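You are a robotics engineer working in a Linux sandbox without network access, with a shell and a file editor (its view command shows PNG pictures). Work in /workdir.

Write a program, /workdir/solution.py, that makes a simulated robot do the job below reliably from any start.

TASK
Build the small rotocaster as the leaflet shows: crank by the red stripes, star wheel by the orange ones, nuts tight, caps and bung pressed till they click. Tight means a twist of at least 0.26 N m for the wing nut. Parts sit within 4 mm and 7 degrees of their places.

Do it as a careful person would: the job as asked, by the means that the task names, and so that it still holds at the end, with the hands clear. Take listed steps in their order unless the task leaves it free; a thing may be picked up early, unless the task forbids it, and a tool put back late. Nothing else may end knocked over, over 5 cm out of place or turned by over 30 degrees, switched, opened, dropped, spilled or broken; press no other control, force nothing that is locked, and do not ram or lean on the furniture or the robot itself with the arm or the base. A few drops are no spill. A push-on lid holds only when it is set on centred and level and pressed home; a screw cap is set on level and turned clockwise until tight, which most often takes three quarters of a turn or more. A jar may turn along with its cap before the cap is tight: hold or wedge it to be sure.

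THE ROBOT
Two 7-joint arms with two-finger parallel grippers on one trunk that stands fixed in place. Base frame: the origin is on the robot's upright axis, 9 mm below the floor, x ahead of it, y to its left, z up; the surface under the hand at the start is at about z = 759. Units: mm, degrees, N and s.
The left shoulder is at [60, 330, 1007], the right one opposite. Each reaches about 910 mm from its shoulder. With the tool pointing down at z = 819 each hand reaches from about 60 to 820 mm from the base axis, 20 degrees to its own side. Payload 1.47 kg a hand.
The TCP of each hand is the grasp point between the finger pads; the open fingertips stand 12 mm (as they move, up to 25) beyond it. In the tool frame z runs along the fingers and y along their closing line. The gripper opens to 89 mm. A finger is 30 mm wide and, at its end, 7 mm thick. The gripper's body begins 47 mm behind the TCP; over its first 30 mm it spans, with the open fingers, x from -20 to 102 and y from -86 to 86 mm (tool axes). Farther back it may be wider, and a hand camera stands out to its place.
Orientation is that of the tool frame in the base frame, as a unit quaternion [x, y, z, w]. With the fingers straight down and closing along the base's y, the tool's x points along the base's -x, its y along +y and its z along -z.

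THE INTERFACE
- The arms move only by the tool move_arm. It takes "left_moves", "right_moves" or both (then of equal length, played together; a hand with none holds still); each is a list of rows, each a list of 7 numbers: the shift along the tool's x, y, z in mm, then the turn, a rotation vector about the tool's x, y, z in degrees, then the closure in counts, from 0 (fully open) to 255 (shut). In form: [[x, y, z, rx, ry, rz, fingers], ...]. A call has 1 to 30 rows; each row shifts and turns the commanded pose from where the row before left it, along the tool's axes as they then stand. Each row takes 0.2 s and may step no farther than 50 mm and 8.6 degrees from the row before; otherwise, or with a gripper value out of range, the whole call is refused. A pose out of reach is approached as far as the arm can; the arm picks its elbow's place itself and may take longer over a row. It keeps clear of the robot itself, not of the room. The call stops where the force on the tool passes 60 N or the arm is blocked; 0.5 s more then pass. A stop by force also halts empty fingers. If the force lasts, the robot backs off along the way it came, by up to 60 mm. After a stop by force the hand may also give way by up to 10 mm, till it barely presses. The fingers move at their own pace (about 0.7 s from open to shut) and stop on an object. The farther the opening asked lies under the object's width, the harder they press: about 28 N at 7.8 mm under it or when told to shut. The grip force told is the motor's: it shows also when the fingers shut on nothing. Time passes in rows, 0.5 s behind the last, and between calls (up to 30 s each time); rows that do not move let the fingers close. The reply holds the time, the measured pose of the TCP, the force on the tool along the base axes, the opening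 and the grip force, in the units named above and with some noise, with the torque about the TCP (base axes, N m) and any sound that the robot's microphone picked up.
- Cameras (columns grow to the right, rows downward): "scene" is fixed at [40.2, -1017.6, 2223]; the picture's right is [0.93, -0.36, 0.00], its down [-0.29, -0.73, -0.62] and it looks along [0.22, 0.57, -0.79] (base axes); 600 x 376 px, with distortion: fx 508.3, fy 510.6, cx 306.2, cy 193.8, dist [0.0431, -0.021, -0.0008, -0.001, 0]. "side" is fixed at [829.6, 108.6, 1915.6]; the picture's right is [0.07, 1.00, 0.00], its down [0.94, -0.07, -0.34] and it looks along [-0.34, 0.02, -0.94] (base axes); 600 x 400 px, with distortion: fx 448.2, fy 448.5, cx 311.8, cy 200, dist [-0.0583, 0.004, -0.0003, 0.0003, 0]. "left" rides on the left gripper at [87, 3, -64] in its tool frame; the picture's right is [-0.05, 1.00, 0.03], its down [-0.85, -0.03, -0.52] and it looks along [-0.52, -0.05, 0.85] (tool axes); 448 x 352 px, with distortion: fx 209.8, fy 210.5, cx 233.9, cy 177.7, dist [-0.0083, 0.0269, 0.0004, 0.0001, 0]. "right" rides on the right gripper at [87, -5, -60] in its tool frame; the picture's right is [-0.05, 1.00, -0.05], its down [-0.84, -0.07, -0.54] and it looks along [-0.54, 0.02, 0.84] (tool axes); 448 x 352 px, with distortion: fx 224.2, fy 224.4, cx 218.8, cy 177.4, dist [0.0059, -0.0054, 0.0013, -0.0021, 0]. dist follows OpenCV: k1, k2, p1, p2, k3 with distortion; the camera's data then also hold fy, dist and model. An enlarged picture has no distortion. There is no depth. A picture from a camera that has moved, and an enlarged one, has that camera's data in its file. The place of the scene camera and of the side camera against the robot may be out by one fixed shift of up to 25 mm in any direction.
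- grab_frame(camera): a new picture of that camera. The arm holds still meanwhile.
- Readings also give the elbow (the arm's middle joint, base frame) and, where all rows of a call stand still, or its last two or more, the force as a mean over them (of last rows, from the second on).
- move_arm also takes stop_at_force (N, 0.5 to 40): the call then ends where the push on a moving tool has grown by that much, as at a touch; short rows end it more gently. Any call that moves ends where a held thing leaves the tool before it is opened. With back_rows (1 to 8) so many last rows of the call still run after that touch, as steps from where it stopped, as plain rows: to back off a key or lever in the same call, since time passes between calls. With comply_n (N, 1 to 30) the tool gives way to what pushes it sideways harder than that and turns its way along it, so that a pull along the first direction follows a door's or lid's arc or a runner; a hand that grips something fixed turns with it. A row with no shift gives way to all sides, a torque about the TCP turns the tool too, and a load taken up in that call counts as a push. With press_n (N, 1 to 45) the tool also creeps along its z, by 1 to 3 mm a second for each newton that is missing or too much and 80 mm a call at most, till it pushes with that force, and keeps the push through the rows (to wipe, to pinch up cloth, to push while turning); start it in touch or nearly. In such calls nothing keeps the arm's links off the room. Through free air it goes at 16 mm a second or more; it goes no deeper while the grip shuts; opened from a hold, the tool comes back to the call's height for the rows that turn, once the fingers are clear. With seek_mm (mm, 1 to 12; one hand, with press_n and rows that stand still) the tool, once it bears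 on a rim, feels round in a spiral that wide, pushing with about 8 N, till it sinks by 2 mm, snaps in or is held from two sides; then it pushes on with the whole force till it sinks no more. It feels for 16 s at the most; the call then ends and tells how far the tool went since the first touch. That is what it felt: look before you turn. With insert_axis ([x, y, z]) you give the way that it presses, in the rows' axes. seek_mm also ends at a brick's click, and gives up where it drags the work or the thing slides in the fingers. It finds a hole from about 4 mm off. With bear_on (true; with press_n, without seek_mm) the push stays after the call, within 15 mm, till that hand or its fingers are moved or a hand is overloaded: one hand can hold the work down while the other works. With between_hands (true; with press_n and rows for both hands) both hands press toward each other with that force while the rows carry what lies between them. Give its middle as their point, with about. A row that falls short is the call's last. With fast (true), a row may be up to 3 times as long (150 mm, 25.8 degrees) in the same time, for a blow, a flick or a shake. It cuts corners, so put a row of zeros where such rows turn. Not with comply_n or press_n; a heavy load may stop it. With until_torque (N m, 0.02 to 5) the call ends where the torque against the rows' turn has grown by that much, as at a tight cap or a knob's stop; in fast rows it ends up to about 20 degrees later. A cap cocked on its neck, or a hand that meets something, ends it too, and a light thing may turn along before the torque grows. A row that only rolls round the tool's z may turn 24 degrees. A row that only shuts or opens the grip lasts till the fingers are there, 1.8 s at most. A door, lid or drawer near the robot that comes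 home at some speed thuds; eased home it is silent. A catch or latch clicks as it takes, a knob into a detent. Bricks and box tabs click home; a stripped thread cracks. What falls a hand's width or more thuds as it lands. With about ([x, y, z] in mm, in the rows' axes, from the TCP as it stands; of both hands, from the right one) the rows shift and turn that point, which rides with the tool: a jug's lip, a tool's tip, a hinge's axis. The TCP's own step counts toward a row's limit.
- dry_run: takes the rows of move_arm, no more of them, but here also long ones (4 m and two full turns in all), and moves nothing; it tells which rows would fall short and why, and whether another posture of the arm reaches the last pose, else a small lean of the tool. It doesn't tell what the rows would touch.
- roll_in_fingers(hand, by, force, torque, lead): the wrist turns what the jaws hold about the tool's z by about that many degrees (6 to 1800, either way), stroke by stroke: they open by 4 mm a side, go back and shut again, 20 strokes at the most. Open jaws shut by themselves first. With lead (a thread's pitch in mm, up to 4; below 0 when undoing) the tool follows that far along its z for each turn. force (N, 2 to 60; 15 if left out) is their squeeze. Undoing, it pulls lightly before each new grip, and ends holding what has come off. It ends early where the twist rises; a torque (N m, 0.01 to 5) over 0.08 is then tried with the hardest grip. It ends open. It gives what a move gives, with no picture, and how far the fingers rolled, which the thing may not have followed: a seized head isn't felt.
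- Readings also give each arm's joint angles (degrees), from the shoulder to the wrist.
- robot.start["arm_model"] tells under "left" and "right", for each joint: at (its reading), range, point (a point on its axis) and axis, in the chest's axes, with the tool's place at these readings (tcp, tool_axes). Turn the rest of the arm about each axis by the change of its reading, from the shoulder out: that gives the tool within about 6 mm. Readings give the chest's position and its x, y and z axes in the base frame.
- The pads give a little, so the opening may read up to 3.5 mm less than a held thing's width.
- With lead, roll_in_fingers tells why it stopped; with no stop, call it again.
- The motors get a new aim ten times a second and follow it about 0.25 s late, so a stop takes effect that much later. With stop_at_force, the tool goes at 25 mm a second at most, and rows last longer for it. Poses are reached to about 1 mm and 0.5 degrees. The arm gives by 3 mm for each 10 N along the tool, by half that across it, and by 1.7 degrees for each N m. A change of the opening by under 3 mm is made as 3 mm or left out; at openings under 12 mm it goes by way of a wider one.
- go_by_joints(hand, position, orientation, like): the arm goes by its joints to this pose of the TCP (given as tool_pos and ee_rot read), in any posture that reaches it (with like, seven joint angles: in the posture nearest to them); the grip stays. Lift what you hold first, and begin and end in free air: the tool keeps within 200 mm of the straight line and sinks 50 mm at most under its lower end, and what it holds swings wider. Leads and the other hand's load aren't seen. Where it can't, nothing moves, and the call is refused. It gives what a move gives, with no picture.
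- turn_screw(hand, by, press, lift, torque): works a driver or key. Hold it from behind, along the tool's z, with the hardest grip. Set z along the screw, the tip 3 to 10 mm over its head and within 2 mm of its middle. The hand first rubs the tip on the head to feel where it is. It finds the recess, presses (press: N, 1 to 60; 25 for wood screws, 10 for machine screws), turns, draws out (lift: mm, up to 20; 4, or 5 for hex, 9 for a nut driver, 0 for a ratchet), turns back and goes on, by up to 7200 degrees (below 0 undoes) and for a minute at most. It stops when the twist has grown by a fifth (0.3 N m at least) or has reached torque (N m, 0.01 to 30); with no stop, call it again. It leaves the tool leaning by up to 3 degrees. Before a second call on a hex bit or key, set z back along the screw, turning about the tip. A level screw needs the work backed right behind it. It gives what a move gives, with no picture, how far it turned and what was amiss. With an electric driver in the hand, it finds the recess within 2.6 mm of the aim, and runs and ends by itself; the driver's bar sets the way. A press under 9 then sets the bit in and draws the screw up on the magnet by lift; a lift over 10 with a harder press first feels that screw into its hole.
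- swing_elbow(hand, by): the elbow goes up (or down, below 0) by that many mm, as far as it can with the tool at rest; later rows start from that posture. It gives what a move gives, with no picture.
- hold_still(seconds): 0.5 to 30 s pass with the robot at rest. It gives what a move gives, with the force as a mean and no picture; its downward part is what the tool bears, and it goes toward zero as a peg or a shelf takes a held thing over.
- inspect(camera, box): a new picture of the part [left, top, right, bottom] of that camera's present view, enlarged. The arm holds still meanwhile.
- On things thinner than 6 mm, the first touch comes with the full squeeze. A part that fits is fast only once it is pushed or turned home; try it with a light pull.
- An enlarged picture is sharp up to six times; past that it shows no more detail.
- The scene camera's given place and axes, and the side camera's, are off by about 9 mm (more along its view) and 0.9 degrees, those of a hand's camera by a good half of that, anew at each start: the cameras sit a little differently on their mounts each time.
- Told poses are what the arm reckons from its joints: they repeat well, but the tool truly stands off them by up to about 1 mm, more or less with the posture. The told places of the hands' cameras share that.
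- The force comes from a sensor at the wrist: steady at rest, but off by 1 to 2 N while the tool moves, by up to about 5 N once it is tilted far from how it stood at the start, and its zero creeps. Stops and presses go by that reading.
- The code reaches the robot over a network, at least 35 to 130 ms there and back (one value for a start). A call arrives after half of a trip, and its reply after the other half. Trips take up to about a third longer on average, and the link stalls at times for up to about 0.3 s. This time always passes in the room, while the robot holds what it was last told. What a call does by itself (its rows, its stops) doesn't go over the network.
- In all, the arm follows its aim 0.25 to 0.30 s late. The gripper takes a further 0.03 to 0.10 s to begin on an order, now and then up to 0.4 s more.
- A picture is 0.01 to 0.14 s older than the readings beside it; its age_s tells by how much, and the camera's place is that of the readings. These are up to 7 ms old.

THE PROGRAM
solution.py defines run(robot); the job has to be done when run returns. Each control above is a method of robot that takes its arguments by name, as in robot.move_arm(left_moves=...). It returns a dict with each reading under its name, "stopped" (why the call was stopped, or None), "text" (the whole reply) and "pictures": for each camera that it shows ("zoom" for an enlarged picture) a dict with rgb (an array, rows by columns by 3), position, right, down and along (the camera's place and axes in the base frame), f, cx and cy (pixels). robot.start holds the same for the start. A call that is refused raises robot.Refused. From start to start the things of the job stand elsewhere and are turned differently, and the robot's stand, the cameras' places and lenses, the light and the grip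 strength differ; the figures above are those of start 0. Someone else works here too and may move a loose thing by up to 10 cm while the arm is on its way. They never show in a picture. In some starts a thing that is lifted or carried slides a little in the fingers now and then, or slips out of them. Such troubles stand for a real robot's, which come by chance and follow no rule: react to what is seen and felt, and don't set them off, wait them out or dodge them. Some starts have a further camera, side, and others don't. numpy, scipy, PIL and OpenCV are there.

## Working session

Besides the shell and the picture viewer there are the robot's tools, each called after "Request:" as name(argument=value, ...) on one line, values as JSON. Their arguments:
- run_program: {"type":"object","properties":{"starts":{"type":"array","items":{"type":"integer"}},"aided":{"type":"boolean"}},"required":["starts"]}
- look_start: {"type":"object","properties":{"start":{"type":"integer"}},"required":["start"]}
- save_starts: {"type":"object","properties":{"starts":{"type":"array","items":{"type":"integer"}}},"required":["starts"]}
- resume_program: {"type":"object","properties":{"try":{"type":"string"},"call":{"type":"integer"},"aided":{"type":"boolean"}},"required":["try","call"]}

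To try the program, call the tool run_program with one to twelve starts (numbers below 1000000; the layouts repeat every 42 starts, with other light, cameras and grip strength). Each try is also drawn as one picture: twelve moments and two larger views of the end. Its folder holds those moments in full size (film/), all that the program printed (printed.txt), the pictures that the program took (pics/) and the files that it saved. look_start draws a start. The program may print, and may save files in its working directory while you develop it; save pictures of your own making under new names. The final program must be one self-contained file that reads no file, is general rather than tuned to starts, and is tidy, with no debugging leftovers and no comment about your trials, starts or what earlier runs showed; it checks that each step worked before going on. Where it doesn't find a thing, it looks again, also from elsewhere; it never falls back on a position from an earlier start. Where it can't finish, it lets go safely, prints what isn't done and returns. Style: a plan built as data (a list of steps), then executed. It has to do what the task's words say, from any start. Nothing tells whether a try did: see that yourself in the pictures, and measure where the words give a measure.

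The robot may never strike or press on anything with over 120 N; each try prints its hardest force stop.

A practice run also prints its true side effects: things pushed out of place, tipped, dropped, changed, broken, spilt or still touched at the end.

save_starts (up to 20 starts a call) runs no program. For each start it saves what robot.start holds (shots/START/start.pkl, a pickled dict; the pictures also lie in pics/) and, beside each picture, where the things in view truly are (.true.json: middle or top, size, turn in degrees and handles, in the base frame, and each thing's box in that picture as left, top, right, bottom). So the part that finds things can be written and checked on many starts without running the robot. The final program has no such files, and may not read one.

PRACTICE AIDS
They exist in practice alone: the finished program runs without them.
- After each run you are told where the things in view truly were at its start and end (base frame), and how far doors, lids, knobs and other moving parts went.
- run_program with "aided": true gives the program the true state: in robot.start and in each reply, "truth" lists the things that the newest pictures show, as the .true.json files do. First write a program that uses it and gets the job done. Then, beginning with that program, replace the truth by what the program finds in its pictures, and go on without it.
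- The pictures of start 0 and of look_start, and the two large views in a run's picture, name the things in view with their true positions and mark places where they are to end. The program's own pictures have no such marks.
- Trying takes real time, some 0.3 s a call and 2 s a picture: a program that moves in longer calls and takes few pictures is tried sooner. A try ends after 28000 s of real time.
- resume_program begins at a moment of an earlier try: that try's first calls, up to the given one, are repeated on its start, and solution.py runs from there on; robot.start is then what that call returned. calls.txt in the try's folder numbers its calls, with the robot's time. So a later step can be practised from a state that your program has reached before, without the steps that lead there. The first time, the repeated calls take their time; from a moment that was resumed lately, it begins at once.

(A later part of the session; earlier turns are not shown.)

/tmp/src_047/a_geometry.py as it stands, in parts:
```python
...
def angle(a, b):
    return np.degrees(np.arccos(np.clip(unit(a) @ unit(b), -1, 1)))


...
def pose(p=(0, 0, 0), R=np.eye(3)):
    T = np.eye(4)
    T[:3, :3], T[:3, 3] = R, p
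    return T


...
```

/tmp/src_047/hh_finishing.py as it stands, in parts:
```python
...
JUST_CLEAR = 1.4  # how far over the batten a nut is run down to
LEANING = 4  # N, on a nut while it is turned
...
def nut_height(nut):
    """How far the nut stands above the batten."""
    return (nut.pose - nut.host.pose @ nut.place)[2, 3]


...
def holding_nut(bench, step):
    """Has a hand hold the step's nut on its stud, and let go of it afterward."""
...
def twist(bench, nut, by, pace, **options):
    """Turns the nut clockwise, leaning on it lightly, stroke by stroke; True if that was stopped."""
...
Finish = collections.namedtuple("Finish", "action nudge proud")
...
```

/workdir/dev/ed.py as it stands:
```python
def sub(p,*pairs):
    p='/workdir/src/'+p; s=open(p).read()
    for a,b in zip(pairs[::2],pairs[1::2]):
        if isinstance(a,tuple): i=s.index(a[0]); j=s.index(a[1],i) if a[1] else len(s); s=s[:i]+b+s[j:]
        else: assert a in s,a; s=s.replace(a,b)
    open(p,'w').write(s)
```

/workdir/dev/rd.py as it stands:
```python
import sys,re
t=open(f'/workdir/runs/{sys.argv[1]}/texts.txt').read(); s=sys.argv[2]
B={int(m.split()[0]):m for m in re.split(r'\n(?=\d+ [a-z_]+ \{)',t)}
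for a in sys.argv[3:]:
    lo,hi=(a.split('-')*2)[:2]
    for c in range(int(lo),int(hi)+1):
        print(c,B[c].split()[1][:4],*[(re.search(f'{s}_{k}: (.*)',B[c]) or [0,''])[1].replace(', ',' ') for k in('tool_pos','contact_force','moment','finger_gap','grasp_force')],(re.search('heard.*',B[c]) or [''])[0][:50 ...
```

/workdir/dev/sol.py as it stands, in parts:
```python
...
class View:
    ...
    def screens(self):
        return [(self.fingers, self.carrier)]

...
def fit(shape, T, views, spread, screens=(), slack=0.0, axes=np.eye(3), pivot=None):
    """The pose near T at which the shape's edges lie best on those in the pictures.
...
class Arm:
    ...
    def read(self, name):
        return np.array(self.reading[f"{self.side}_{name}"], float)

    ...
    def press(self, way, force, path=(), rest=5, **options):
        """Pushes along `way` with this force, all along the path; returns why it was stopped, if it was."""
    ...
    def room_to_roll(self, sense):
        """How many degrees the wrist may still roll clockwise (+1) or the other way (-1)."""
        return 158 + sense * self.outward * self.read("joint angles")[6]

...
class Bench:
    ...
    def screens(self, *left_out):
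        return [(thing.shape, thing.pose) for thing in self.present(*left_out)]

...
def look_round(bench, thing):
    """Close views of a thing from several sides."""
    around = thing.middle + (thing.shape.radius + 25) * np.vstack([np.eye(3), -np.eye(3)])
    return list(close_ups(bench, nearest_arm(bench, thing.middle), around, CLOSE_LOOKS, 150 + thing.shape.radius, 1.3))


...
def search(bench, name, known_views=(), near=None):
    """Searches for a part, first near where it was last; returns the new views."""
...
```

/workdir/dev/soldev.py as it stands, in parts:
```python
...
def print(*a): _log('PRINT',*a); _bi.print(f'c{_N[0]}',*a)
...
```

```bash
cd /workdir/dev && python3 show.py 055_start353 160 165 166 173 174 175 k=1 cols=3; cd ..; sed -n 108,330p src/h_handling.py
```

```text
    arm.settle(shifted(grasp, Z * (thing.corners[:, 2].max() + 8 - fingertips)), Z * 20, -Z)
    arm.tare()
    if arm.advance(-Z, arm.aim[2, 3] - grasp[2, 3], 5, 3):
        if arm.tool[2, 3] - grasp[2, 3] > 2.5:
            raise Trouble(f"the fingers met something on their way round the {thing.name}")
        arm.move(shifted(arm.aim, Z * (1 + tip_reach(transfer.width) - tip_reach(arm.gap))))
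    arm.grip(0)
    if not max(transfer.width - 4.5, 1.5) < arm.gap < transfer.width + 2:
        thing.astray, thing.examined = arm.gap < 1.5, False
        arm.grip(opening(bench, arm.tool, max(arm.gap, transfer.width)))
        raise Trouble(f"the fingers missed the {thing.name}")
    arm.hold = shifted(transfer.hold, carry(inverse(arm.tool), grasp[:3, 3]) * [1, 0, 1])
    arm.load, arm.held_gap = thing, arm.gap
    bench.venture = [transfer.goal @ inverse(transfer.hold)]
    return True


def touch(bench, thing, poses):
    """Sets the shut fingers down on a thing, in the easiest of these tool poses; returns that arm."""
    arm, T = easiest(bench, poses, 0, thing)
    arm.set_gap(0)
    bench.travel(arm, bench.over(arm, T, 20))
    arm.grip(0)
    arm.settle(shifted(T, Z * 8), Z * 20, -Z)
    arm.tare()
    arm.advance(-Z, 13, 4, 1.5)
    return arm


def drag_free(bench, thing):
    """Drags a part with the fingertips away from whatever it lies too close to, and to where it can be taken."""
    skin, planner = carry(thing.pose, thing.shape.skin), Planner(bench, thing)
    obstacles = planner.obstacles

    def awkwardness(shift):
        T = shifted(thing.pose, shift)
        transfer = planner.transfer([T], [T])
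        crowding = sum(np.exp(-other.shape.outside(carry(inverse(other.pose), skin + shift * share)) / 15)
                       for other in obstacles.things for share in (0.25, 0.5, 1))
        stretch = min(abs(np.linalg.norm((T[:3, 3] - arm.shoulder)[:2]) - HANDY) for arm in bench.arms)
        return 40 * crowding + stretch / 10 + (transfer.cost if transfer else MOST_COST)

    shift = min((turn(Z * a) @ X * DRAG for a in range(0, 360, 20)), key=awkwardness)
    top = min(skin, key=lambda point: np.linalg.norm(point - thing.middle) - 10 * point[2])
    poses = fingertips_on(thing, top, range(-60, 61, 15))
    arm = touch(bench, thing, [T for T in poses if obstacles.clearance(shifted(T, shift), 0) > 1])
    arm.press(-Z, 4, [shifted(arm.aim, shift)])
    thing.pose = shifted(thing.pose, shift)
    arm.ease(-Z)


def draw_out(arm, way, depth):
    """Draws the load back out of its place, unless a light pull shows that it is fast there."""
    start = arm.aim
    arm.move(shifted(start, -4 * way), stride=2)
    arm.load.fast = arm.force @ way > LIGHT_PULL
    arm.move(start if arm.load.fast else shifted(start, -way * (depth + 5)), stride=4)


def let_go(bench, arm):
    """Opens and withdraws the hand, and makes sure that its load has neither come along nor fallen."""
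    thing, arm.load, arm.heard = arm.load, None, ""
    thing.pose, thing.examined = arm.tool @ arm.hold, False
    gap = opening(bench, arm.tool, arm.gap + 1)
    arm.grip(gap)
    withdraw(bench, arm)
    if all(arm.grip(0) > 1.5 for _ in range(2)):
        arm.load, arm.held_gap = thing, arm.gap
    thing.astray = not arm.load and "thud" in arm.heard
    if arm.load or thing.astray:
        bench.unbuild(thing)
        raise Trouble(f"the {thing.name} didn't stay where it was let go")
    arm.grip(gap)


def set_down(bench, arm, T):
    """Sets the load down on the table, in the pose T or below it."""
    thing = arm.load
    bench.travel(arm, bench.over(arm, T @ inverse(arm.hold), 25, SLIDE))
    sure = check_hold(bench, arm)
    poised = shifted(T @ inverse(arm.hold), Z * 6)
    arm.move(bench.over(arm, poised, 15))
    arm.advance(-Z, arm.aim[2, 3] - poised[2, 3], 3)
    arm.advance(-Z, HOP + 12, 2.5, 1.2)
    let_go(bench, arm)
    thing.pose = shifted(T, (thing.pose - T)[:3, 3] * [1, 1, 0])
    thing.pose[2, 3] += bench.table - thing.corners[:, 2].min()
    thing.astray = not sure


def put_aside(bench, arm):
    """Sets the load down at a free spot, however it sits in the hand."""
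    thing, kind, seat = arm.load, KINDS[arm.load.name], inverse(arm.hold)
    planner, spots = Planner(bench, thing), free_spots(bench, thing)
    for hop, up in itertools.product((HOP, 3 * HOP), kind.ups + kind.odd_ups):
        poses = [shifted(U, Z * hop) for T in lying(thing, spots, up) for U in alike(thing, T)]
        cost, T = planner.best_end(arm, np.reshape(poses, (-1, 4, 4)), seat, seat, arm.gap, 0 * Z, MOST_COST)
        if cost < np.inf:
            return set_down(bench, arm, T)
    raise Trouble(f"there is no room to set the {thing.name} down")


def arrival_for(bench, step):
    back = bench.placed[step.host].pose[:3, :3] @ step.way * [-1, -1, 0] * (step.depth + 8) * (step.way[2] == 0)
    return Arrival(back, step.part == "wing nut")


def next_transfer(bench, step, parts):
    """That one of the parts which is easiest to bring to its place, its next transfer, and whether that is its last."""
    planners = [planner for planner in (Planner(bench, part) for part in parts) if planner.pick_up()]
    goal, arrival, route, thing = goal_of(bench, step), arrival_for(bench, step), [], None
    for find, good_enough in ((Planner.direct, 0), (Planner.relayed, 30)):
        for planner in planners if route_cost(route) > good_enough else ():
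            better = find(planner, goal, arrival, route_cost(route))
            route, thing = (better, planner.thing) if better else (route, thing)
    if route:
        return thing, route[0], len(route) == 1
    for worst, planner in itertools.product((MOST_COST / 2, MOST_COST), planners):
        first = planner.detour(goal, arrival, worst)
        if first:
            return planner.thing, first, False
    return None, None, False


def goal_of(bench, step):
    return bench.placed[step.host].pose @ bench.sized(step.at)


def parts_at(bench, step):
    """The parts that were put in at the step's place."""
    return [part for part in bench.named(step.part)
            if part.place is not None and np.linalg.norm((part.pose - goal_of(bench, step))[:3, 3]) < 25]


def misfits_at(bench, step):
    return [part for part in parts_at(bench, step) if not part.host]


def fetch(bench, step):
    """Gets the step's part into a hand, gripped so that it can be put in; returns that transfer."""
    host = bench.placed[step.host]
    for _ in range(8):
        loose, misfits = [part for part in bench.named(step.part) if not part.host], misfits_at(bench, step)
        thing, transfer, last = next_transfer(bench, step, misfits or loose)
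        if not transfer:
            for part in misfits or loose:
                part.astray = True
                if part.examined and not misfits and part.corners[:, 2].min() < bench.table + 30:
                    drag_free(bench, part)
            raise Trouble(f"no {step.part} lies so that it can be taken")
        arm = transfer.arm
        if take(bench, thing, transfer):
            if misfits and step.finish != "set":
                draw_out(arm, host.pose[:3, :3] @ step.way, step.depth)
            if not thing.fast:
                arm.move(shifted(arm.aim, Z * 30), stride=10)
            if thing.fast or last:
                return transfer
            set_down(bench, arm, transfer.goal)
            bench.shun_venture()
            if not lies_as_usual(thing):
                thing.astray = examine(bench, thing) < CREDIBLE
    raise Trouble(f"no good grip on the {step.part} was found")


def find_host(bench, arm, host):
    """Finds just where the host stands; a poor sighting will do only if the whole build was looked at lately."""
    board, start = bench.placed["board"], arm.aim
    wary, board.examined = not board.examined, False
    least = SEEN * (1.15 if wary else 0.8)
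    T, score = sight(bench, arm, host, on_table(3, 1), 8)
    if score < least:
        arm.move(bench.over(arm, shifted(start, start[:3, 0] * 35), 55))
        T, score = max((T, score), sight(bench, arm, host, on_table(3, 1), 8), key=lambda entry: entry[1])
        arm.move(start)
    if score >= least:
        bench.shift(host, T)
    displaced = host.host and (np.abs(offset_from_place(host, host.host.pose)) > np.repeat([6, 3], 3)).any()
    if score < least or wary and displaced:
        bench.doubted = True
        raise Trouble(f"the {host.name} isn't where it was")


def beyond_reach(bench, step):
    """Whether the step's place is so far off that no hand holds the part there with ease."""
    goal = goal_of(bench, step)
    planner = Planner(bench, Thing(step.part, bench.shape(step.part), goal), *bench.loose(), *parts_at(bench, step))
    return (all(np.linalg.norm((goal[:3, 3] - arm.shoulder)[:2]) > EASY_REACH for arm in bench.arms)
            and not planner.transfer([goal], [goal], arrival_for(bench, step), EASY_COST))


def move_aside(bench, thing):
    """Takes a loose part to a roomy place on the table."""
    planner = Planner(bench, thing)
    stops = sum(planner.stops(), [])
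    transfer = stops and planner.transfer([thing.pose], stops)
    if transfer and take(bench, thing, transfer):
        transfer.arm.move(shifted(transfer.arm.aim, Z * 30), stride=10)
        set_down(bench, transfer.arm, transfer.goal)


def as_built(bench, steps):
    """A copy of the bench as it will stand after these steps."""
    later, used = copy.copy(bench), {step.part for step in steps}
    later.things, later.placed = ([thing for thing in bench.things if thing.host or thing.name not in used],
                                  {**bench.placed})
    for step in steps:
        if step.label not in later.placed:
            later.placed[step.label] = later.add(step.part, goal_of(later, step))
    return later


def clear_site(bench, plan):
    """Moves aside the parts that would be much harder to get at once the build stands beside them."""
    for thing in bench.loose():
        earlier = list(itertools.takewhile(lambda step: step.part != thing.name, plan))
        for _ in range(3):
            now = Planner(bench, thing).pick_up()
            if not now or Planner(as_built(bench, earlier), thing).pick_up(now.cost + RELAY_COST / 2):
                break
            move_aside(bench, thing)
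```

View /tmp/s.png

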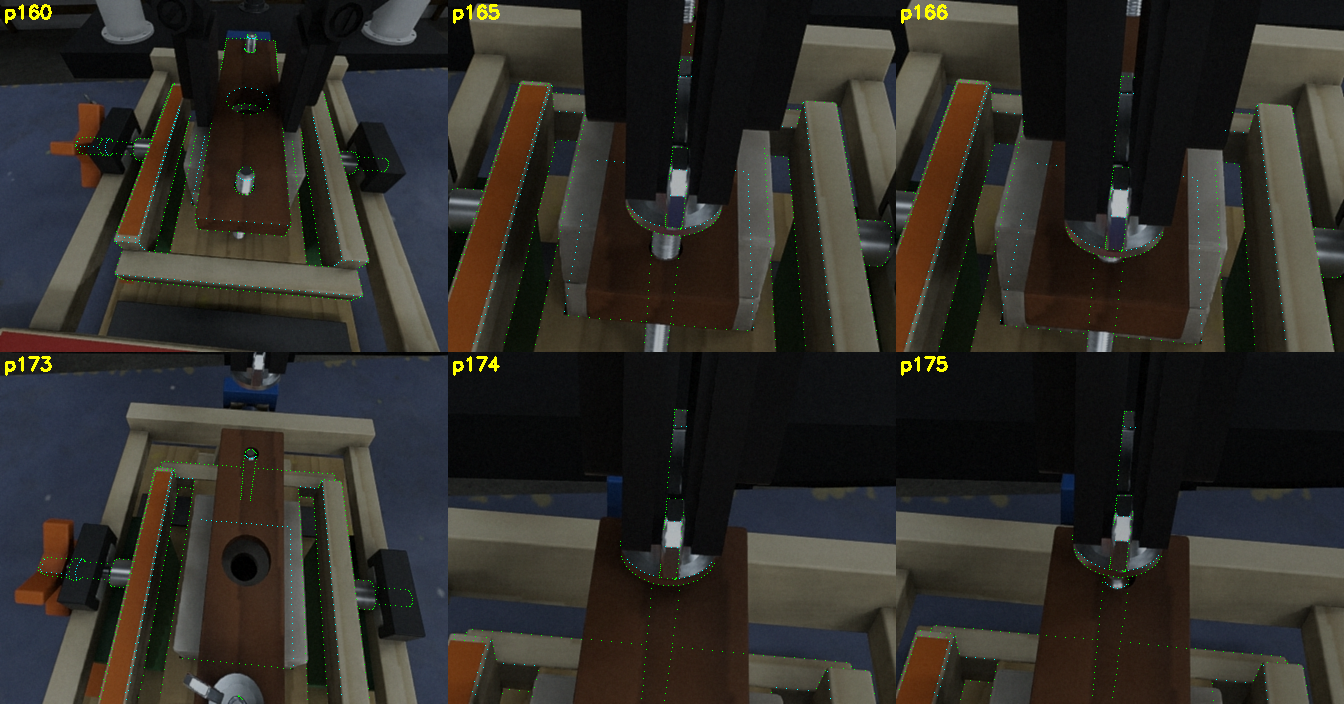

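```bash
cd /workdir && cat src/hh_finishing.py && sed -n 330,470p src/h_handling.py
```

```text
# ---------------------------------------------------------------------------
# Making parts fast, and checking them
# ---------------------------------------------------------------------------

TIGHT = 0.26  # N m
PITCH, STUD_END = 1.0, 9  # the studs' thread, and how far they stand over the batten
JUST_CLEAR = 1.4  # how far over the batten a nut is run down to
LEANING = 4  # N, on a nut while it is turned
WINGS_FREE = 50  # the opening at which the fingers pass round a nut's wings


def offset_from_place(thing, host_pose):
    """How a thing is shifted and turned off its place, in the host's axes; a round one's place turns with it."""
    within = inverse(host_pose) @ thing.pose
    if thing.name in ("wing nut", "bung", "peg"):
        thing.place = pose(thing.place[:3, 3], turn(Z * heading(within[:3, 0])))
    return min((twist_between(thing.place, T) for T in alike(thing, within)), key=np.linalg.norm)


def seen_in_place(bench, step, views, proud):
    """Whether the views show the part in its place, or at most `proud` mm short of it; notes where it is if so."""
    thing, host = bench.placed[step.label], bench.placed[step.host]
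    screens, spread = bench.screens(thing), np.repeat([1.5, min(80 / thing.shape.radius, 2)], 3)

    def measure(host_pose):
        shift, tilt = offset_from_place(thing, host_pose).reshape(2, 3)
        excused = step.way * np.clip(shift @ step.way, -proud, 0)
        return excused, shift - excused, np.linalg.norm(tilt)

    excused = measure(host.pose)[0]
    starts = host.pose @ shifted(thing.place, excused), thing.pose
    fits = [fit(thing.shape, T, views, spread, screens, 5) for T in starts]
    borne = [support(thing.shape, T, views, screens) for T in fits]
    thing.pose = fits[int(borne[1] > borne[0] + 0.15)]
    excused, shift, tilt = measure(host_in(bench, views, host, thing.place))
    leeway, play = 1.25 if len(views) > 1 else 1, np.array(step.play)
    seen = max(borne) > SEEN and np.linalg.norm(shift) < 4 * leeway and tilt < 5.2 * leeway
    thing.pose = host.pose @ shifted(thing.place, excused + np.clip(shift, -play, play)) if seen else starts[0]
    return seen


def check_closely(bench, step, proud=0):
    """Looks from several sides whether the part sits in its place, and if not, how it lies."""
    thing = bench.placed[step.label]
    views = look_round(bench, thing)
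    if views and not seen_in_place(bench, step, views, proud):
        found = examine(bench, thing, views) > CREDIBLE
        lies = thing.pose
        if not (found and seen_in_place(bench, step, views, proud)):
            thing.pose, thing.astray, bench.doubted = lies, not found, True
            bench.unbuild(thing)
            raise Trouble(f"the {thing.name} doesn't sit in its place")


def check(bench, step, proud=0):
    thing = bench.placed[step.label]
    if not seen_in_place(bench, step, [bench.active.look(thing.corners, 1.8)], proud) and not thing.fast:
        check_closely(bench, step, proud)


def release(bench, step, proud=0):
    if bench.active.load:
        let_go(bench, bench.active)
        check(bench, step, proud)


def reseat(bench, step):
    """Pushes a part home again if it has crept along its axle."""
    thing = bench.placed[step.label]
    release(bench, step)
    for _ in range(3):
        check_closely(bench, step, OVERSHOOT)
        crept, way = -offset_from_place(thing, thing.host.pose)[:3] @ step.way, thing.host.pose[:3, :3] @ step.way
        if crept < FINISHES[step.finish].proud:
            return
        transfer = Planner(bench, thing).pick_up()
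        if transfer and take(bench, thing, transfer):
            feel_in(transfer.arm, shifted(transfer.arm.tool, way * crept), way, FINISHES[step.finish].nudge)
            transfer.arm.ease(way)
            let_go(bench, transfer.arm)
            find_host(bench, transfer.arm, thing.host)
    raise Trouble(f"the {thing.name} doesn't stay on its axle")


def press_home(bench, step):
    """Presses on the part with the shut fingers till it clicks."""
    thing = bench.placed[step.label]
    thing.fast |= any("snap" in arm.heard for arm in bench.arms)
    release(bench, step, 0 if thing.fast else FINISHES[step.finish].proud)
    if thing.fast:
        return
    top = carry(thing.pose, Z * thing.shape.vertices[:, 2].max())
    arm = touch(bench, thing, fingertips_on(thing, top, (0, -10, 10, -20, 20)))
    for force, rock in [(12, 0), (20, 0), (28, 0), (36, 0), (45, 0), (45, 1.5), (45, 3), (53, 0)]:
        if "snap" not in arm.heard:
            arm.press(-Z, force, [shifted(arm.yielded(-Z), rock * aside) for aside in (X, Y, -X, -Y, 0 * Z)])
    arm.ease(-Z)
    arm.move(shifted(arm.aim, Z * 15), stride=5)
    arm.set_gap(60)
    withdraw(bench, arm)
    thing.fast = "snap" in arm.heard
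    check(bench, step)
    if not thing.fast:
        bench.unbuild(thing)
        raise Trouble(f"the {thing.name} didn't click")


def nut_height(nut):
    """How far the nut stands above the batten."""
    return (nut.pose - nut.host.pose @ nut.place)[2, 3]


def find_wings(bench, nut, view):
    """Turns the nut's pose to where the view shows its wings."""
    screens, turned = bench.screens(nut), [nut.pose @ pose(R=turn(Z * yaw)) for yaw in range(0, 180, 15)]
    score, T = ranked(nut.shape, turned, [view], screens, KINDS[nut.name])[0]
    if score > PLAUSIBLE:
        nut.pose = pose(nut.pose[:3, 3], turn(Z * heading(T[:3, 0])))


def at_wings(bench, nut, yaw):
    """The tool's pose for holding the nut's wings, turned about as the yaw says."""
    wings = heading(nut.pose[:3, 0])
    return pose(nut.pose[:3, 3] + Z * (13 * bench.scale + tip_reach(3)), tool_axes(yaw + wrap(2 * (wings - yaw)) / 2))


def shut_on_wings(arm):
    arm.tare()
    if not 1.5 < arm.grip(0) < 5.5:
        raise Trouble("the fingers missed the nut's wings")


def open_from_wings(arm):
    arm.move(arm.tool, stride=3)
    arm.grip(WINGS_FREE)


@contextlib.contextmanager
def holding_nut(bench, step):
    """Has a hand hold the step's nut on its stud, and let go of it afterward."""
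    arm, nut = bench.active, bench.placed[step.label]
    if not arm.load:
        arm, T = easiest(bench, [at_wings(bench, nut, yaw) for yaw in (0, 180)], WINGS_FREE, nut)
        arm.set_gap(WINGS_FREE)
        bench.travel(arm, bench.over(arm, T, 35))
        find_host(bench, arm, nut.host)
        find_wings(bench, nut, arm.look(nut.corners, 1.8))
        check(bench, step, STUD_END)
        T = at_wings(bench, nut, heading(T[:3, 0]))
        arm.settle(shifted(T, Z * 12), Z * 25, -Z)
        if arm.advance(-Z, 12, 5):
            raise Trouble("the fingers met something on their way round the nut")
    try:
        if arm.load:
            arm.press(-Z, LEANING, rest=8)
            nut.pose, arm.load = arm.tool @ arm.hold, None
        else:
            shut_on_wings(arm)
        yield nut
    finally:
        open_from_wings(arm)
    withdraw(bench, arm)
    check(bench, step, STUD_END)


def twist(bench, nut, by, pace, **options):
    """Turns the nut clockwise, leaning on it lightly, stroke by stroke; True if that was stopped."""
    arm, sense = bench.active, np.sign(by)
    while by * sense > 2:
        room = arm.room_to_roll(sense)
        if room < min(abs(by), 15):
            open_from_wings(arm)
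            T = at_wings(bench, nut, heading(arm.tool[:3, 0]))
            arm.move(*[shifted(T, Z) @ pose(R=turn(-Z * sense * back)) for back in (0, 90, 180)])
            arm.move(T @ pose(R=turn(Z * 180)))
            shut_on_wings(arm)
            room += 180
        stroke, centre = min(abs(by), room, 28 * pace), nut.pose[:3, 3]
        turns = np.linspace(0, sense * stroke, int(np.ceil(stroke / pace)) + 1)[1:]
        path = [pose(centre, turn(-Z * a)) @ shifted(arm.aim, -centre) for a in turns]
        stopped = arm.press(-Z, LEANING, path, 2, **options)
        sunk = sense * (room - arm.room_to_roll(sense)) * PITCH / 360
        nut.pose, by = pose(centre - Z * sunk, turn(Z * heading(arm.tool[:3, 0]))), by - turns[-1]
        if stopped:
            return True
    return False


def screw_down(bench, step, torque=-np.inf, back_off=0):
    """Runs the nut down till it is just clear of the batten, and then on till it resists with this torque.

    If it has met the batten, it is turned back by `back_off` degrees.
    """
    with holding_nut(bench, step) as nut:
        arm, gently = bench.active, True
        met = nut_height(nut) > JUST_CLEAR + 1 and all(
            twist(bench, nut, 360 * (nut_height(nut) - JUST_CLEAR) / PITCH, 8, until_torque=0.25) for _ in range(3))
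        if nut_height(nut) > JUST_CLEAR + 2.5:
            raise Trouble("the nut doesn't run down its stud")
        for count in itertools.count():
            if arm.twist >= torque:
                break
            if count > 90 or nut_height(nut) < -3:
                raise Trouble("the nut doesn't get tight")
            stopped = twist(bench, nut, 4.5, 1.2) if gently else twist(bench, nut, 36, 3, until_torque=0.15)
            gently = stopped or arm.twist > 0.08
        nut.fast |= torque > TIGHT
        if met or torque > 0:
            twist(bench, nut, -back_off, 8)


# How a part is made fast, how hard it is nudged into its place before, and how proud of that it may stand then.
# One nut alone tips the batten: so the first is only run down, and the second backed off from its first touch,
# before they are tightened in turn.
Finish = collections.namedtuple("Finish", "action nudge proud")
FINISHES = {"set": Finish(release, 7, 2), "push": Finish(release, 6, 2.5), "reseat": Finish(reseat, 5, 2.6),
            "click": Finish(press_home, 6, 3.8), "plug": Finish(press_home, 8, 7),
            "run down": Finish(functools.partial(screw_down, back_off=720), 4, 8),
            "touch down": Finish(functools.partial(screw_down, torque=0.45 * TIGHT, back_off=80), 4, 8),
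            "tighten": Finish(functools.partial(screw_down, torque=1.5 * TIGHT), 4, 8)}

def hooks(bench, end):
    """Tool poses that have one finger behind the socket at this end of the board, and room to pull."""
    loose = Obstacles([thing for thing in bench.present(bench.placed["board"]) if not thing.host], bench.table)
    for side, lean in itertools.product((1, -1), (56, 60)):
        R = turn(-Z * 90 * side) @ tool_axes(0, -Y * lean)
        tips = np.array([111.3, 32 * side, 25]) * bench.scale + [HOOK_GAP / 2 - 5, 0, 17]
        T = end @ pose(tips - R[:, 2] * tip_reach(HOOK_GAP), R)
        if loose.clearance(shifted(T, end[:3, 0] * HAUL), HOOK_GAP) > 2:
            yield T


def draw_nearer(bench):
    """Slides the board lengthwise toward the robot, with all that is built on it."""
    board = bench.placed["board"]
    end = board.pose @ pose(R=turn(Z * 180 * (board.pose[0, 0] > 0)))
    hauled = inverse(shifted(board.pose, end[:3, 0] * HAUL))
    for thing in bench.loose():
        if board.shape.outside(carry(hauled, thing.corners)) < 12:
            move_aside(bench, thing)
    arm, T = easiest(bench, hooks(bench, end), HOOK_GAP, run_up=RUN_UP)
    way, back, seat = end[:3, 0], level_back(T, RUN_UP), inverse(board.pose) @ T
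    arm.set_gap(HOOK_GAP)
    bench.travel(arm, bench.over(arm, shifted(T, back), 40))
    find_host(bench, arm, board)
    start = shifted(board.pose @ seat, back)
    arm.settle(start, Z * 15, unit(back))
    if arm.advance(-unit(back), RUN_UP, 5):
        arm.move(start, stride=10)
        raise Trouble("the finger met something on its way behind the socket")
    hooked, bench.doubted = arm.aim, True
    arm.advance(way, HAUL, 30)
    gone = (arm.aim - hooked)[:3, 3] - 6 * way
    bench.shift(board, shifted(board.pose, gone))
    arm.move(shifted(hooked, gone), shifted(start, gone), stride=8)


def host_in(bench, views, host, place):
    """The host's pose as the views show it, truest near this place within it."""
    tilt = np.clip(12 / host.shape.radius, 0.05, 0.3)
    return fit(host.shape, host.pose, views, [1, 1, 0.5, tilt, tilt, 0.3], bench.screens(host), 3,
               pivot=(host.pose @ place)[:3, 3])


def line_up(bench, arm, step, place, starts):
    """Looks at the load and its host together; returns the tool pose that puts the one in its place.

    A long slide in the fingers is believed only if a view of the whole load shows it too.
    """
    host, skin, hold = bench.placed[step.host], arm.load.shape.skin, arm.hold
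    ahead = carry(place, skin) @ step.way
    leading = skin[ahead > ahead.max() - 28]
    mouth = carry(host.pose @ shifted(place, -step.way * step.depth), leading)
    around = mouth.mean(0) + 25 * np.vstack([np.eye(3), -np.eye(3)])
    view = arm.look(np.vstack([carry(arm.tool @ arm.hold, leading), mouth, around]), 1.5)
    if not fit_in_hand(bench, arm, view, starts) and starts:
        raise Trouble(f"the {arm.load.name} has shifted in the fingers")
    if starts and np.linalg.norm((arm.hold - hold)[:3, 3]) > 3.5:
        slid, arm.hold = arm.hold, hold
        if not (check_hold(bench, arm) and fit_in_hand(bench, arm, view)):
            arm.hold = slid
    return host_in(bench, [view], host, place) @ place @ inverse(arm.hold)


def feel_in(arm, home, way, force):
    """Eases the load along `way` toward the tool pose `home`; returns how far short of that it ends."""
    def short():
        return (home - arm.tool)[:3, 3] @ way

    before = np.inf
    for _ in range(8):
        touched = arm.advance(way, max(short(), -1) + 3, 3, 1.5)
        before = min(before, short())
        if touched or way[2] > -0.5:
            arm.press(way, force)
            if before - short() < 0.6 or short() < 0.5:
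                break
            before = short()
        elif short() < -OVERSHOOT:
            break
        arm.ease(way)
    return short()


def sweep(arm):
    """Moves a cap to and fro, so that its legs push an axle that lies on a prong back into the fork."""
    start = shifted(arm.aim, Z * 1.5)
    arm.move(start, stride=2)
    for side in (1, -1):
        arm.advance(side * arm.load.pose[:3, 0], 10, 4, 1.5)
        arm.move(start, stride=2)


def insert(bench, step, transfer):
    """Brings the load into its place, and keeps hold of it; returns that place, within the host."""
    arm, host, thing = transfer.arm, bench.placed[step.host], transfer.arm.load
    place, depth, finish = inverse(host.pose) @ transfer.goal, step.depth * bench.scale, FINISHES[step.finish]
    proud = max(finish.proud, min(depth / 4, 3.5))

    def poised():
        return host.pose @ shifted(place, -step.way * (depth + 5)) @ inverse(arm.hold)

    bench.travel(arm, bench.over(arm, poised(), 25, SLIDE))
    if not check_hold(bench, arm):
        raise Trouble(f"the {thing.name} can't be made out in the hand")
    find_host(bench, arm, host)
    way, home = host.pose[:3, :3] @ step.way, host.pose @ place @ inverse(arm.hold)
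    if arm.posture(poised()) is None or bench.obstacles(thing).clearance(shifted(home, Z), arm.gap) < 0.1:
        raise Trouble(f"the {thing.name} has shifted too far in the fingers")
    arm.move(bench.over(arm, poised(), 15))
    arm.move(shifted(poised(), Z * (arm.aim - poised())[2, 3]))
    if all(arm.advance(-Z, (arm.aim - poised())[2, 3], 4) for _ in range(2)):
        raise Trouble(f"the {thing.name} met something on its way down")
    for hand in bench.arms:
        hand.heard = ""
    arm.tare()
    for count, (along, across) in enumerate(PECKS):
        home = line_up(bench, arm, step, place, [(0, 0), (5, 0)])
        aside = unit(np.cross(way, thing.middle - (arm.tool @ arm.mount)[:3, 3]))
        home = shifted(home, along * np.cross(aside, way) + across * aside)
        arm.settle(shifted(home, -way * (depth + 3)), arm.hold[:3, 3], way)
        short = feel_in(arm, home, way, finish.nudge)
        if step.way[2] == 0 and short < -AXLE_PLAY and arm.force @ way < -2:
            board, slid, short = bench.placed["board"], -way * (short + AXLE_PLAY), -AXLE_PLAY
            bench.shift(board, shifted(board.pose, slid))
        if short > -OVERSHOOT:
            arm.ease(way)
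        if -OVERSHOOT < short < proud:
            miss = twist_between(line_up(bench, arm, step, place, []) @ arm.hold, thing.pose)
            if -miss[:3] @ way < proud + 1.5:
                return place
        if step.finish == "click" and short > depth - 1.5 and count % 4 == 2:
            sweep(arm)
        arm.move(shifted(arm.aim, -way * (depth + 8 - min(short, depth))), stride=4)
        if short < -OVERSHOOT:
            break
    bench.doubted = True
    raise Trouble(f"the {thing.name} won't go in")


def put_in(bench, step):
```

```bash
cd /workdir && python3 dev/rd.py 055_start353 right 870-886; for r in runs/055_start*/ runs/049_start{74,76,77,80,81,83}/; do echo $(basename $r) $(awk '/STATE first wing nut/&&!d{p=1} /STATE second wing nut/{p=0;d=1} p' $r/log.txt | grep -E "SHORT|TWIST|CHECK" | sed -E 's/^\[[^]]*\]//; s/\{[^}]*\}//; s/ +/ /g' | tr '\n' ' ') "| 2nd" $(awk '/STATE second wing nut/{p=1} p' $r/log.txt | grep -E "SHORT|TWIST" | head -4 | sed -E 's/^\[[^]]*\]//; s/\{[^}]*\}//; s/yaw.*//; s/ +/ /g' | tr '\n' ' '); done
```

```text
870 insp      
871 move [654.7 -75.9 982.5] [-1.2 -0.4 4.4] [-0.02 -0.04 0.01] 3.2 25.6 
872 move [650.6 -75.0 978.7] [0.5 -1.5 4.8] [-0.27 0.2 0.04] 3.2 25.7 
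873 move [651.1 -74.3 978.9] [-0.5 -1.5 1.0] [-0.08 0.0 0.01] 3.2 26.0 
874 move [650.8 -73.9 978.6] [-0.4 -0.2 0.5] [0.03 -0.06 0.01] 50.6 0.1 
875 move [652.2 -74.5 981.6] [-0.2 0.2 0.6] [-0.03 -0.03 0.0] 50.6 0.0 
876 move [653.1 -75.0 980.7] [-0.5 0.1 0.7] [-0.01 -0.06 0.01] 50.6 0.0 
877 move [652.5 -74.4 980.8] [-1.3 -0.1 0.7] [-0.02 -0.03 0.01] 3.2 25.5 
878 move [652.6 -75.3 979.9] [-2.7 -1.4 4.3] [-0.08 0.06 0.04] 3.2 25.9 
879 move [652.5 -75.3 979.9] [-2.4 -1.2 3.6] [-0.09 0.0 0.02] 3.2 25.7 
880 move [652.7 -74.5 978.0] [-0.4 0.1 0.5] [-0.01 -0.06 0.0] 49.9 0.1 
881 move [653.1 -74.6 979.1] [-0.2 0.1 0.6] [-0.02 -0.03 0.01] 49.9 0.0 
882 move [653.1 -74.5 979.3] [-0.1 0.1 0.6] [-0.02 -0.01 0.01] 49.9 0.1 
883 move [653.1 -74.5 979.4] [-0.5 0.4 0.8] [-0.03 -0.04 0.01] 3.2 25.4 
884 move [652.6 -75.4 978.8] [-2.5 -1.2 4.4] [-0.09 0.08 0.04] 3.2 25.6 
885 move [652.2 -75.5 978.9] [-1.5 -0.3 2.6] [-0.02 -0.02 -0.01] 3.2 25.5 
886 move [653.1 -75.1 977.0] [-0.5 0.2 0.6] [-0.02 -0.06 0.0] 50.6 0.0 
055_start306 SHORT 6.2 TWIST 1742.13 8 False h 1.4 yaw -68.96 0.02 3.6 CHECK 1 True [-0. -0.2 1.6 0.6 0.3 0. ] | 2nd SHORT 6.4 TWIST 1746.52 8 False h 1.4 TWIST 4.5 1.2 False h 1.38 TWIST 36 3 False h 1.28
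055_start313 SHORT 7.01 TWIST 2120.39 8 False h 1.4 yaw -44.46 0.01 3.7 CHECK 1 True [-0.3 -0.2 0.9 0.5 0.6 -0. ] | 2nd SHORT 6.79 TWIST 2137.32 8 False h 1.39 TWIST 4.5 1.2 False h 1.38 TWIST 36 3 False h 1.29
055_start334 SHORT 6.35 TWIST 1843.65 8 False h 1.41 yaw -53.32 0.02 3.7 CHECK 1 True [-0.4 0.1 1.2 0.5 -0.3 -0. ] | 2nd SHORT 6.53 TWIST 1943.23 8 False h 1.39 TWIST 4.5 1.2 False h 1.38 TWIST 36 3 False h 1.28
055_start34 SHORT 6.22 TWIST 1852.49 8 False h 1.4 yaw -45.54 0.01 3.2 CHECK 1 True [ 0.2 0.3 1.7 -0. 0. -0. ] | 2nd SHORT 6.15 TWIST 1749.23 8 False h 1.42 TWIST 4.5 1.2 False h 1.4 TWIST 36 3 False h 1.28
055_start340 SHORT 5.03 TWIST 1303.32 8 False h 1.4 yaw -40.09 0.03 3.1 CHECK 1 True [ 0.3 0.1 1.6 -0.3 -0.2 -0. ] | 2nd SHORT 5.0 TWIST 1301.08 8 False h 1.41 TWIST 4.5 1.2 False h 1.39 TWIST 36 3 False h 1.3
055_start342 SHORT 5.47 TWIST 1620.75 8 False h 1.39 yaw -38.9 0.02 3.6 CHECK 1 True [ 0.5 -0.1 0.1 0. -0.2 0. ] | 2nd SHORT 5.09 TWIST 1497.47 8 False h 1.4 TWIST 4.5 1.2 False h 1.38 TWIST 36 3 False h 1.28
055_start353 SHORT 7.86 TWIST 2271.04 8 False h 1.41 yaw -115.96 0.03 3.2 CHECK 1 True [-0.1 -0.3 -0. 0.1 0.4 0. ] | 2nd SHORT 8.68 SHORT 8.8 SHORT 8.66 SHORT 9.27
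055_start369 SHORT 5.86 TWIST 1617.18 8 False h 1.41 yaw 6.29 0.04 3.1 CHECK 1 True [ 0.4 -0. 0.3 -0.8 -0.2 -0. ] | 2nd SHORT 5.1 TWIST 1251.78 8 False h 1.4 TWIST 4.5 1.2 False h 1.39 TWIST 36 3 False h 1.29
055_start376 SHORT 6.74 TWIST 1995.13 8 False h 1.4 yaw -24.8 0.03 3.6 CHECK 1 True [-0.3 -0.1 0.9 0.5 0.2 -0. ] | 2nd SHORT 6.68 TWIST 2000.97 8 False h 1.39 TWIST 4.5 1.2 False h 1.38 TWIST 36 3 False h 1.29
055_start395 SHORT 5.39 TWIST 1617.58 8 False h 1.4 yaw -2.87 0.02 3.1 CHECK 1 True [-0.4 -0.2 0.5 -0.6 0.1 0. ] | 2nd SHORT 5.52 TWIST 1611.61 8 False h 1.39 TWIST 4.5 1.2 False h 1.38 TWIST 36 3 False h 1.29
049_start74 SHORT 5.05 TWIST 1445.12 8 False h 1.41 yaw -95.51 0.03 3.2 CHECK 1 True [ 0.3 0. 1.3 0.3 -0.1 0. ] | 2nd SHORT 5.02 TWIST 1488.28 8 False h 1.4 TWIST 4.5 1.2 False h 1.39 TWIST 36 3 False h 1.3
049_start76 SHORT 5.6 TWIST 1737.69 8 False h 1.4 yaw -109.2 0.02 3.2 CHECK 1 True [-0.2 0. 1.7 -0.4 -0.2 0. ] | 2nd SHORT 6.04 TWIST 1704.11 8 False h 1.41 TWIST 4.5 1.2 False h 1.4 TWIST 36 3 False h 1.31
049_start77 SHORT 6.45 TWIST 2017.5 8 False h 1.4 yaw -41.16 0.03 3.7 CHECK 1 True [-0.3 0.2 0.7 0.9 -0.4 -0. ] | 2nd SHORT 7.17 TWIST 2139.59 8 False h 1.39 TWIST 4.5 1.2 False h 1.38 TWIST 36 3 False h 1.28
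049_start80 SHORT 5.65 TWIST 1591.02 8 False h 1.41 yaw -135.47 0.03 3.3 CHECK 1 True [ 0. -0.2 1.2 0.1 -0.2 0. ] | 2nd SHORT 5.66 TWIST 1584.25 8 False h 1.4 TWIST 4.5 1.2 False h 1.38 TWIST 36 3 False h 1.28
049_start81 SHORT 7.18 TWIST 2217.63 8 False h 1.39 yaw 15.32 0.03 3.5 CHECK 1 True [-0.4 0.2 0.6 0.1 0.1 -0. ] | 2nd SHORT 6.88 TWIST 2212.06 8 False h 1.4 TWIST 4.5 1.2 False h 1.39 TWIST 36 3 False h 1.29
049_start83 SHORT 6.97 TWIST 1952.75 8 False h 1.39 yaw -56.51 0.02 3.5 CHECK 1 True [ 0.1 0.6 1.5 0.5 0.3 -0. ] | 2nd SHORT 6.17 TWIST 1800.07 8 False h 1.4 TWIST 4.5 1.2 False h 1.39 TWIST 36 3 False h 1.28
```

```bash
cd /workdir/dev && cat > nd.py <<'E'
import glob,re,numpy as np
R=[]
for f in sorted(glob.glob('/workdir/runs/04[0-9]_*/log.txt')+glob.glob('/workdir/runs/05*/log.txt')):
    L=open(f).read().split('\n')
    if not any('is built' in l for l in L): continue
    N={'first':dict(tot=0),'second':dict(tot=0)}; cur=None; lastz=None; lasth=None; bad=False
    for l in L:
        m=re.search(r'STATE (.*)',l)
        if m: cur=N.get(m[1].split()[0]) if 'nut' in m[1] else None; lasth=None
        if cur is None: continue
        if 'PRINT' in l and 'z0' in cur: bad=True
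        z=re.search(r'\[([^\[\]]*)\] F',l)
        if z and 'press_n' in l:
            z=float(z[1].split()[2])
            if 'until_torque' in l and 'z0' not in cur: cur['z0'],cur['z1']=lastz,z
            elif 'until_torque' in l and 'z2' not in cur: cur['z2']=z
            lastz=z
        m=re.search(r'TWIST (\S+) .*(True|False) h (\S+)',l)
        if m:
            by,h=float(m[1]),float(m[3]); d=lasth-h if lasth is not None else by/360
            if 'h0' not in cur: cur['h0']=by/360+1.4; d=cur['h0']-h
            cur['tot']+=d; lasth=h
    if bad: continue
    for k,c in N.items():
        if 'z2' in c: R.append((c['h0'],c['z0']-c['z1'],c['z0']-c['z2'],c['h0']-c['tot'],k=='first',int(f.split('start')[1].split('/')[0])))
R=np.array(R); np.set_printoptions(precision=1,suppress=True,linewidth=150); print(len(R),'h0 drop1 drop2 err first start')
print(np.percentile(R[:,:4],[0,5,25,50,75,95,100],axis=0)); print(R[np.argsort(-R[:,1])[:10]]); print(R[np.argsort(-R[:,3])[:8]]); print(np.corrcoef(R[:,:4].T).round(2).tolist())
E
python3 nd.py
```

```text
132 h0 drop1 drop2 err first start
[[ 4.6 -0.9 -0.3 -0.7]
 [ 5.   0.   0.1 -0.5]
 [ 5.6  0.3  0.7 -0.1]
 [ 6.2  0.4  0.9  0.3]
 [ 6.8  0.6  1.3  0.5]
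 [ 7.6  0.8  2.3  0.8]
 [ 8.2  1.1  6.4  1.2]]
[[  6.9   1.1   1.3   0.3   0.  147. ]
 [  7.7   0.9   1.2   0.8   0.   63. ]
 [  7.4   0.9   0.6   0.4   0.  145. ]
 [  7.4   0.9   0.9   0.6   0.  129. ]
 [  6.9   0.9   1.1   0.2   1.  152. ]
 [  6.5   0.8   1.2   0.3   1.  144. ]
 [  5.9   0.8   3.9   0.1   1.  115. ]
 [  7.7   0.8   0.8   0.5   0.  142. ]
 [  5.7   0.8   1.    0.3   0.  148. ]
 [  6.2   0.8   0.6   0.7   1.  148. ]]
[[  8.2   0.5   0.9   1.2   1.   68. ]
 [  7.1   0.6   0.8   1.1   0.  156. ]
 [  7.3   0.7   1.1   1.    0.   62. ]
 [  7.7   0.6   0.9   1.    0.   68. ]
 [  7.3   0.8   1.5   0.9   1.   62. ]
 [  6.1   0.3   1.    0.9   1.  139. ]
 [  7.3   0.4   0.6   0.8   0.   77. ]
 [  7.7   0.9   1.2   0.8   0.   63. ]]
[[1.0, 0.29, -0.04, 0.51], [0.29, 1.0, 0.14, 0.1], [-0.04, 0.14, 1.0, 0.03], [0.51, 0.1, 0.03, 1.0]]
```

```bash
cd /workdir/dev && python3 - <<'E'
from ed import sub
sub('hh_finishing.py',
'''            arm.press(-Z, LEANING, rest=8)
            nut.pose, arm.load = arm.tool @ arm.hold, None
''','''            start_thread(bench, nut)
''',
'''def screw_down(bench, step,''','''def start_thread(bench, nut):
    """Gives the nut its first turn, and notes if it drops by more than the thread and the frame's give account for."""
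    arm = bench.active
    arm.press(-Z, LEANING, rest=8)
    nut.pose, arm.load = arm.tool @ arm.hold, None
    if nut_height(nut) > JUST_CLEAR + 2:
        twist(bench, nut, np.clip(arm.room_to_roll(1), 0, 220), 8, until_torque=0.25)
        nut.pose[2, 3] = min(nut.pose[2, 3], (arm.tool @ arm.hold)[2, 3] + 0.8)


def screw_down(bench, step,''',
'''# How a part is made fast,''','''def run_down(bench, step):
    """Runs the first nut down, and backs it off if it lifts the batten's other end."""
    batten = bench.placed["batten"]
    screw_down(bench, step, back_off=720)
    for _ in range(2):
        T = fit(batten.shape, batten.pose, look_round(bench, batten), [1, 1, 3, 3, 3, 0.5], bench.screens(batten), 9)
        if angle(T[:3, 2], batten.pose[:3, 2]) < 2:
            break
        with holding_nut(bench, step) as nut:
            twist(bench, nut, -360, 8)


# How a part is made fast,''',
'Finish(functools.partial(screw_down, back_off=720), 4, 8)','Finish(run_down, 4, 8)')
E
cd .. && python3 dev/build.py dev/log.py "_LIMIT=3000" "RESUME=('055_start353',870)" && python3 -c "import solution" && grep -n "def angle" -A3 src/a_geometry.py; dev/lg.sh 055_start353 455 620 | grep -v "go_b\|saf\| p1}\| p2}" | cut -c1-130 | head -70
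```

```text
37:def angle(a, b):
38-    return np.degrees(np.arccos(np.clip(unit(a) @ unit(b), -1, 1)))
39-
40-
[c455 p90] r {p5} [594.2 -171.4 922.3] F [-1.9 -.1 5.4] M [.24 -.19 -.06] g 38.4
[c456 p90] r {p1} [593.7 -171.7 922.1] F [-2.9 -.9 3.6] M [.27 -.23 -.06] g 38.4
[c459 p90] r {p5} [594. -172.6 919.8] F [-2.8 -.4 5.9] M [.19 -.1 -.02] g 38.4
[c459 p90] SHORT 1.52
[c460 p90] r {p1} [593.8 -172.5 920.1] F [-1.4 .2 .8] M [.03 -.21 -.07] g 38.4
[c462 p91] hand black cap [-.1 -.2 .1] [. .2 -.] sup .75
[c462 p91] host outer frame [.6 -.2 -.7] [. -. .] sup .77
[c462 p91] (state)
[c468 p92] host outer frame [-.2 .1 .6] [. . -.] sup .82
[c468 p92] CHECK 1 False [.3 -5.7 1.7 -5.5 -.1 -.3]
[c475 p95] host outer frame [.2 .2 .1] [-.1 .1 -.1] sup .96
[c475 p95] CHECK 3 True [-.2 -4.5 1.1 -5.5 .5 -.]
[c481 p95] r {p12} [596.5 -151.6 937.3] F [-2.8 -1.3 11.3] M [-.03 .14 .01] g .0
[c482 p95] r {p20} [596.9 -151.6 937.2] F [-6.5 -2.6 21.2] M [-.09 .34 .02] g .0
[c483 p95] r {p28} [597.1 -151.6 936.9] F [-7.1 -2.8 28.6] M [-.13 .4 .04] g .0
[c484 p95] r {p36} [597. -151.9 936.8] F [-6.1 -2.1 36.8] M [-.17 .35 .04] g .0
[c485 p95] r {p45} [597.2 -151.9 936.7] F [-7.3 -2.5 44.4] M [-.21 .45 .04] g .0
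[c486 p95] r {p45} [597. -152. 936.7] F [-3.4 -1.8 44.5] M [-.19 .26 .02] g .0
[c487 p95] r {p45} [597.2 -152. 936.7] F [-2.7 -.9 44.1] M [-.14 .16 .02] g .0
[c488 p95] r {p45} [597. -152.1 936.7] F [-1.6 -1.3 45.1] M [-.15 .14 .02] g .0
[c490 p95] r {p1} [588.7 -155. 937.5] F [.4 .1 .9] M [-.01 -.05 .01] g .0
[c495 p96] host outer frame [.2 .4 -.3] [-. . -.2] sup .78
[c495 p96] CHECK 1 True [.3 -2.5 1.8 -1. -.1 1.8]
[c495 p96] PRINT orange-side frame cap: the black cap didnt click
[c497 p96] (state)
[c497 p96] take black cap right .26 [0, 0] w 38.01 [596. -151. 902.]
[c500 p97] sight black cap [-3.1 -.3 .] [-. . .1] sup .74
[c508 p97] DRAW fast False
[c512 p98] hand black cap [-.4 -.3 -.7] [-.1 -6.5 .2] sup .89
[c513 p99] sight outer frame [-.8 -.1 -.] [. . -.1] sup .88
[c517 p100] hand black cap [. . -.] [-. -.2 .] sup .91
[c517 p100] host outer frame [-.2 -.3 .2] [. -. -.1] sup .88
[c522 p100] r {p6} [596.5 -151.5 918.9] F [-2.8 -.8 6.2] M [-.03 -.01 .01] g 38.4
[c522 p100] SHORT 1.34
[c523 p100] r {p1} [595.9 -151.5 919.2] F [-.5 -.1 .8] M [-.01 -.1 .01] g 38.4
[c525 p101] hand black cap [. .4 -.] [-. -.1 .] sup .72
[c525 p101] host outer frame [-.1 .1 .1] [. -. -.] sup .82
[c525 p101] (state)
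[c531 p102] host outer frame [.2 -. .3] [. -. -.1] sup .83
[c531 p102] CHECK 1 True [-.3 .9 3. -.4 .2 .2]
[c537 p102] r {p12} [596.8 -148.5 937.5] F [-3.3 -.6 11.7] M [-.04 .06 .] g .0
[c538 p102] r {p20} [597.2 -148.3 937.3] F [-6. -2.1 19.8] M [-.07 .12 -.01] g .0
[c539 p102] r {p28} {heard: snap} [597. -148.6 936.1] F [-6.6 -3. 28.3] M [-.13 .15 .01] g .0
[c540 p102] r {p1} [594. -149.2 936.5] F [-.1 .1 1.1] M [.02 -.06 .01] g .0
[c545 p103] host outer frame [.1 .3 .3] [. -. -.2] sup .91
[c545 p103] CHECK 1 True [. .8 2.3 -.5 -. .2]
[c545 p103] == STATE plain-side frame cap
[c545 p103] take black cap right 2.24 [0, 0] w 38.01 [656. -419. 759.]
[c548 p104] sight black cap [-.2 -.5 -.] [. . -.6] sup .91
[c552 p104] set_down [360. 95. 765.]
[c558 p105] hand black cap [-1.1 -.3 .7] [-. -.5 .] sup .86
[c566 p105] take black cap left 26.41 [45, 45] w 38.01 [361. 85. 759.]
[c571 p106] sight black cap [-.4 . -.4] [-.4 -. .4] sup .91
[c584 p107] hand black cap [2.2 .5 -1.7] [-.1 .1 .] sup .9
[c585 p108] sight outer frame [-.5 .6 .5] [-.1 -. -.1] sup .76
[c589 p109] hand black cap [.3 .1 -.2] [. -.5 -.] sup .9
[c589 p109] host outer frame [-.4 .1 -.6] [-.1 . -.] sup .72
[c594 p109] l {p5} [611.4 23.9 913.2] F [-1.5 1.8 5.1] M [-.11 .06 -.06] g 38.4
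[c594 p109] SHORT .87
[c595 p109] l {p1} [611.2 23.9 913.4] F [-.1 .7 .6] M [-.05 -.04 .01] g 38.4
[c597 p110] hand black cap [-.2 .1 .1] [-. .1 .] sup .79
[c597 p110] host outer frame [-.2 .4 -.6] [-.1 -. -.1] sup .82
[c597 p110] (state)
[c603 p111] host outer frame [.2 . -.5] [-. .1 .] sup .78
[c603 p111] CHECK 1 False [.1 -3.4 1.4 -7.1 -.2 .1]
[c610 p114] host outer frame [-1. .1 -.1] [. .1 .] sup .93
[c610 p114] CHECK 3 False [-.3 -5. 1.5 -7.3 -.6 .4]
[c610 p114] examine black cap .71 [608.9 .5 903.5] [.01 -.13 .99]
[c610 p114] host outer frame [-1. .1 -.1] [. .1 .] sup .93
[c610 p114] CHECK 3 False [-.3 -5. 1.5 -7.3 -.6 .4]
```

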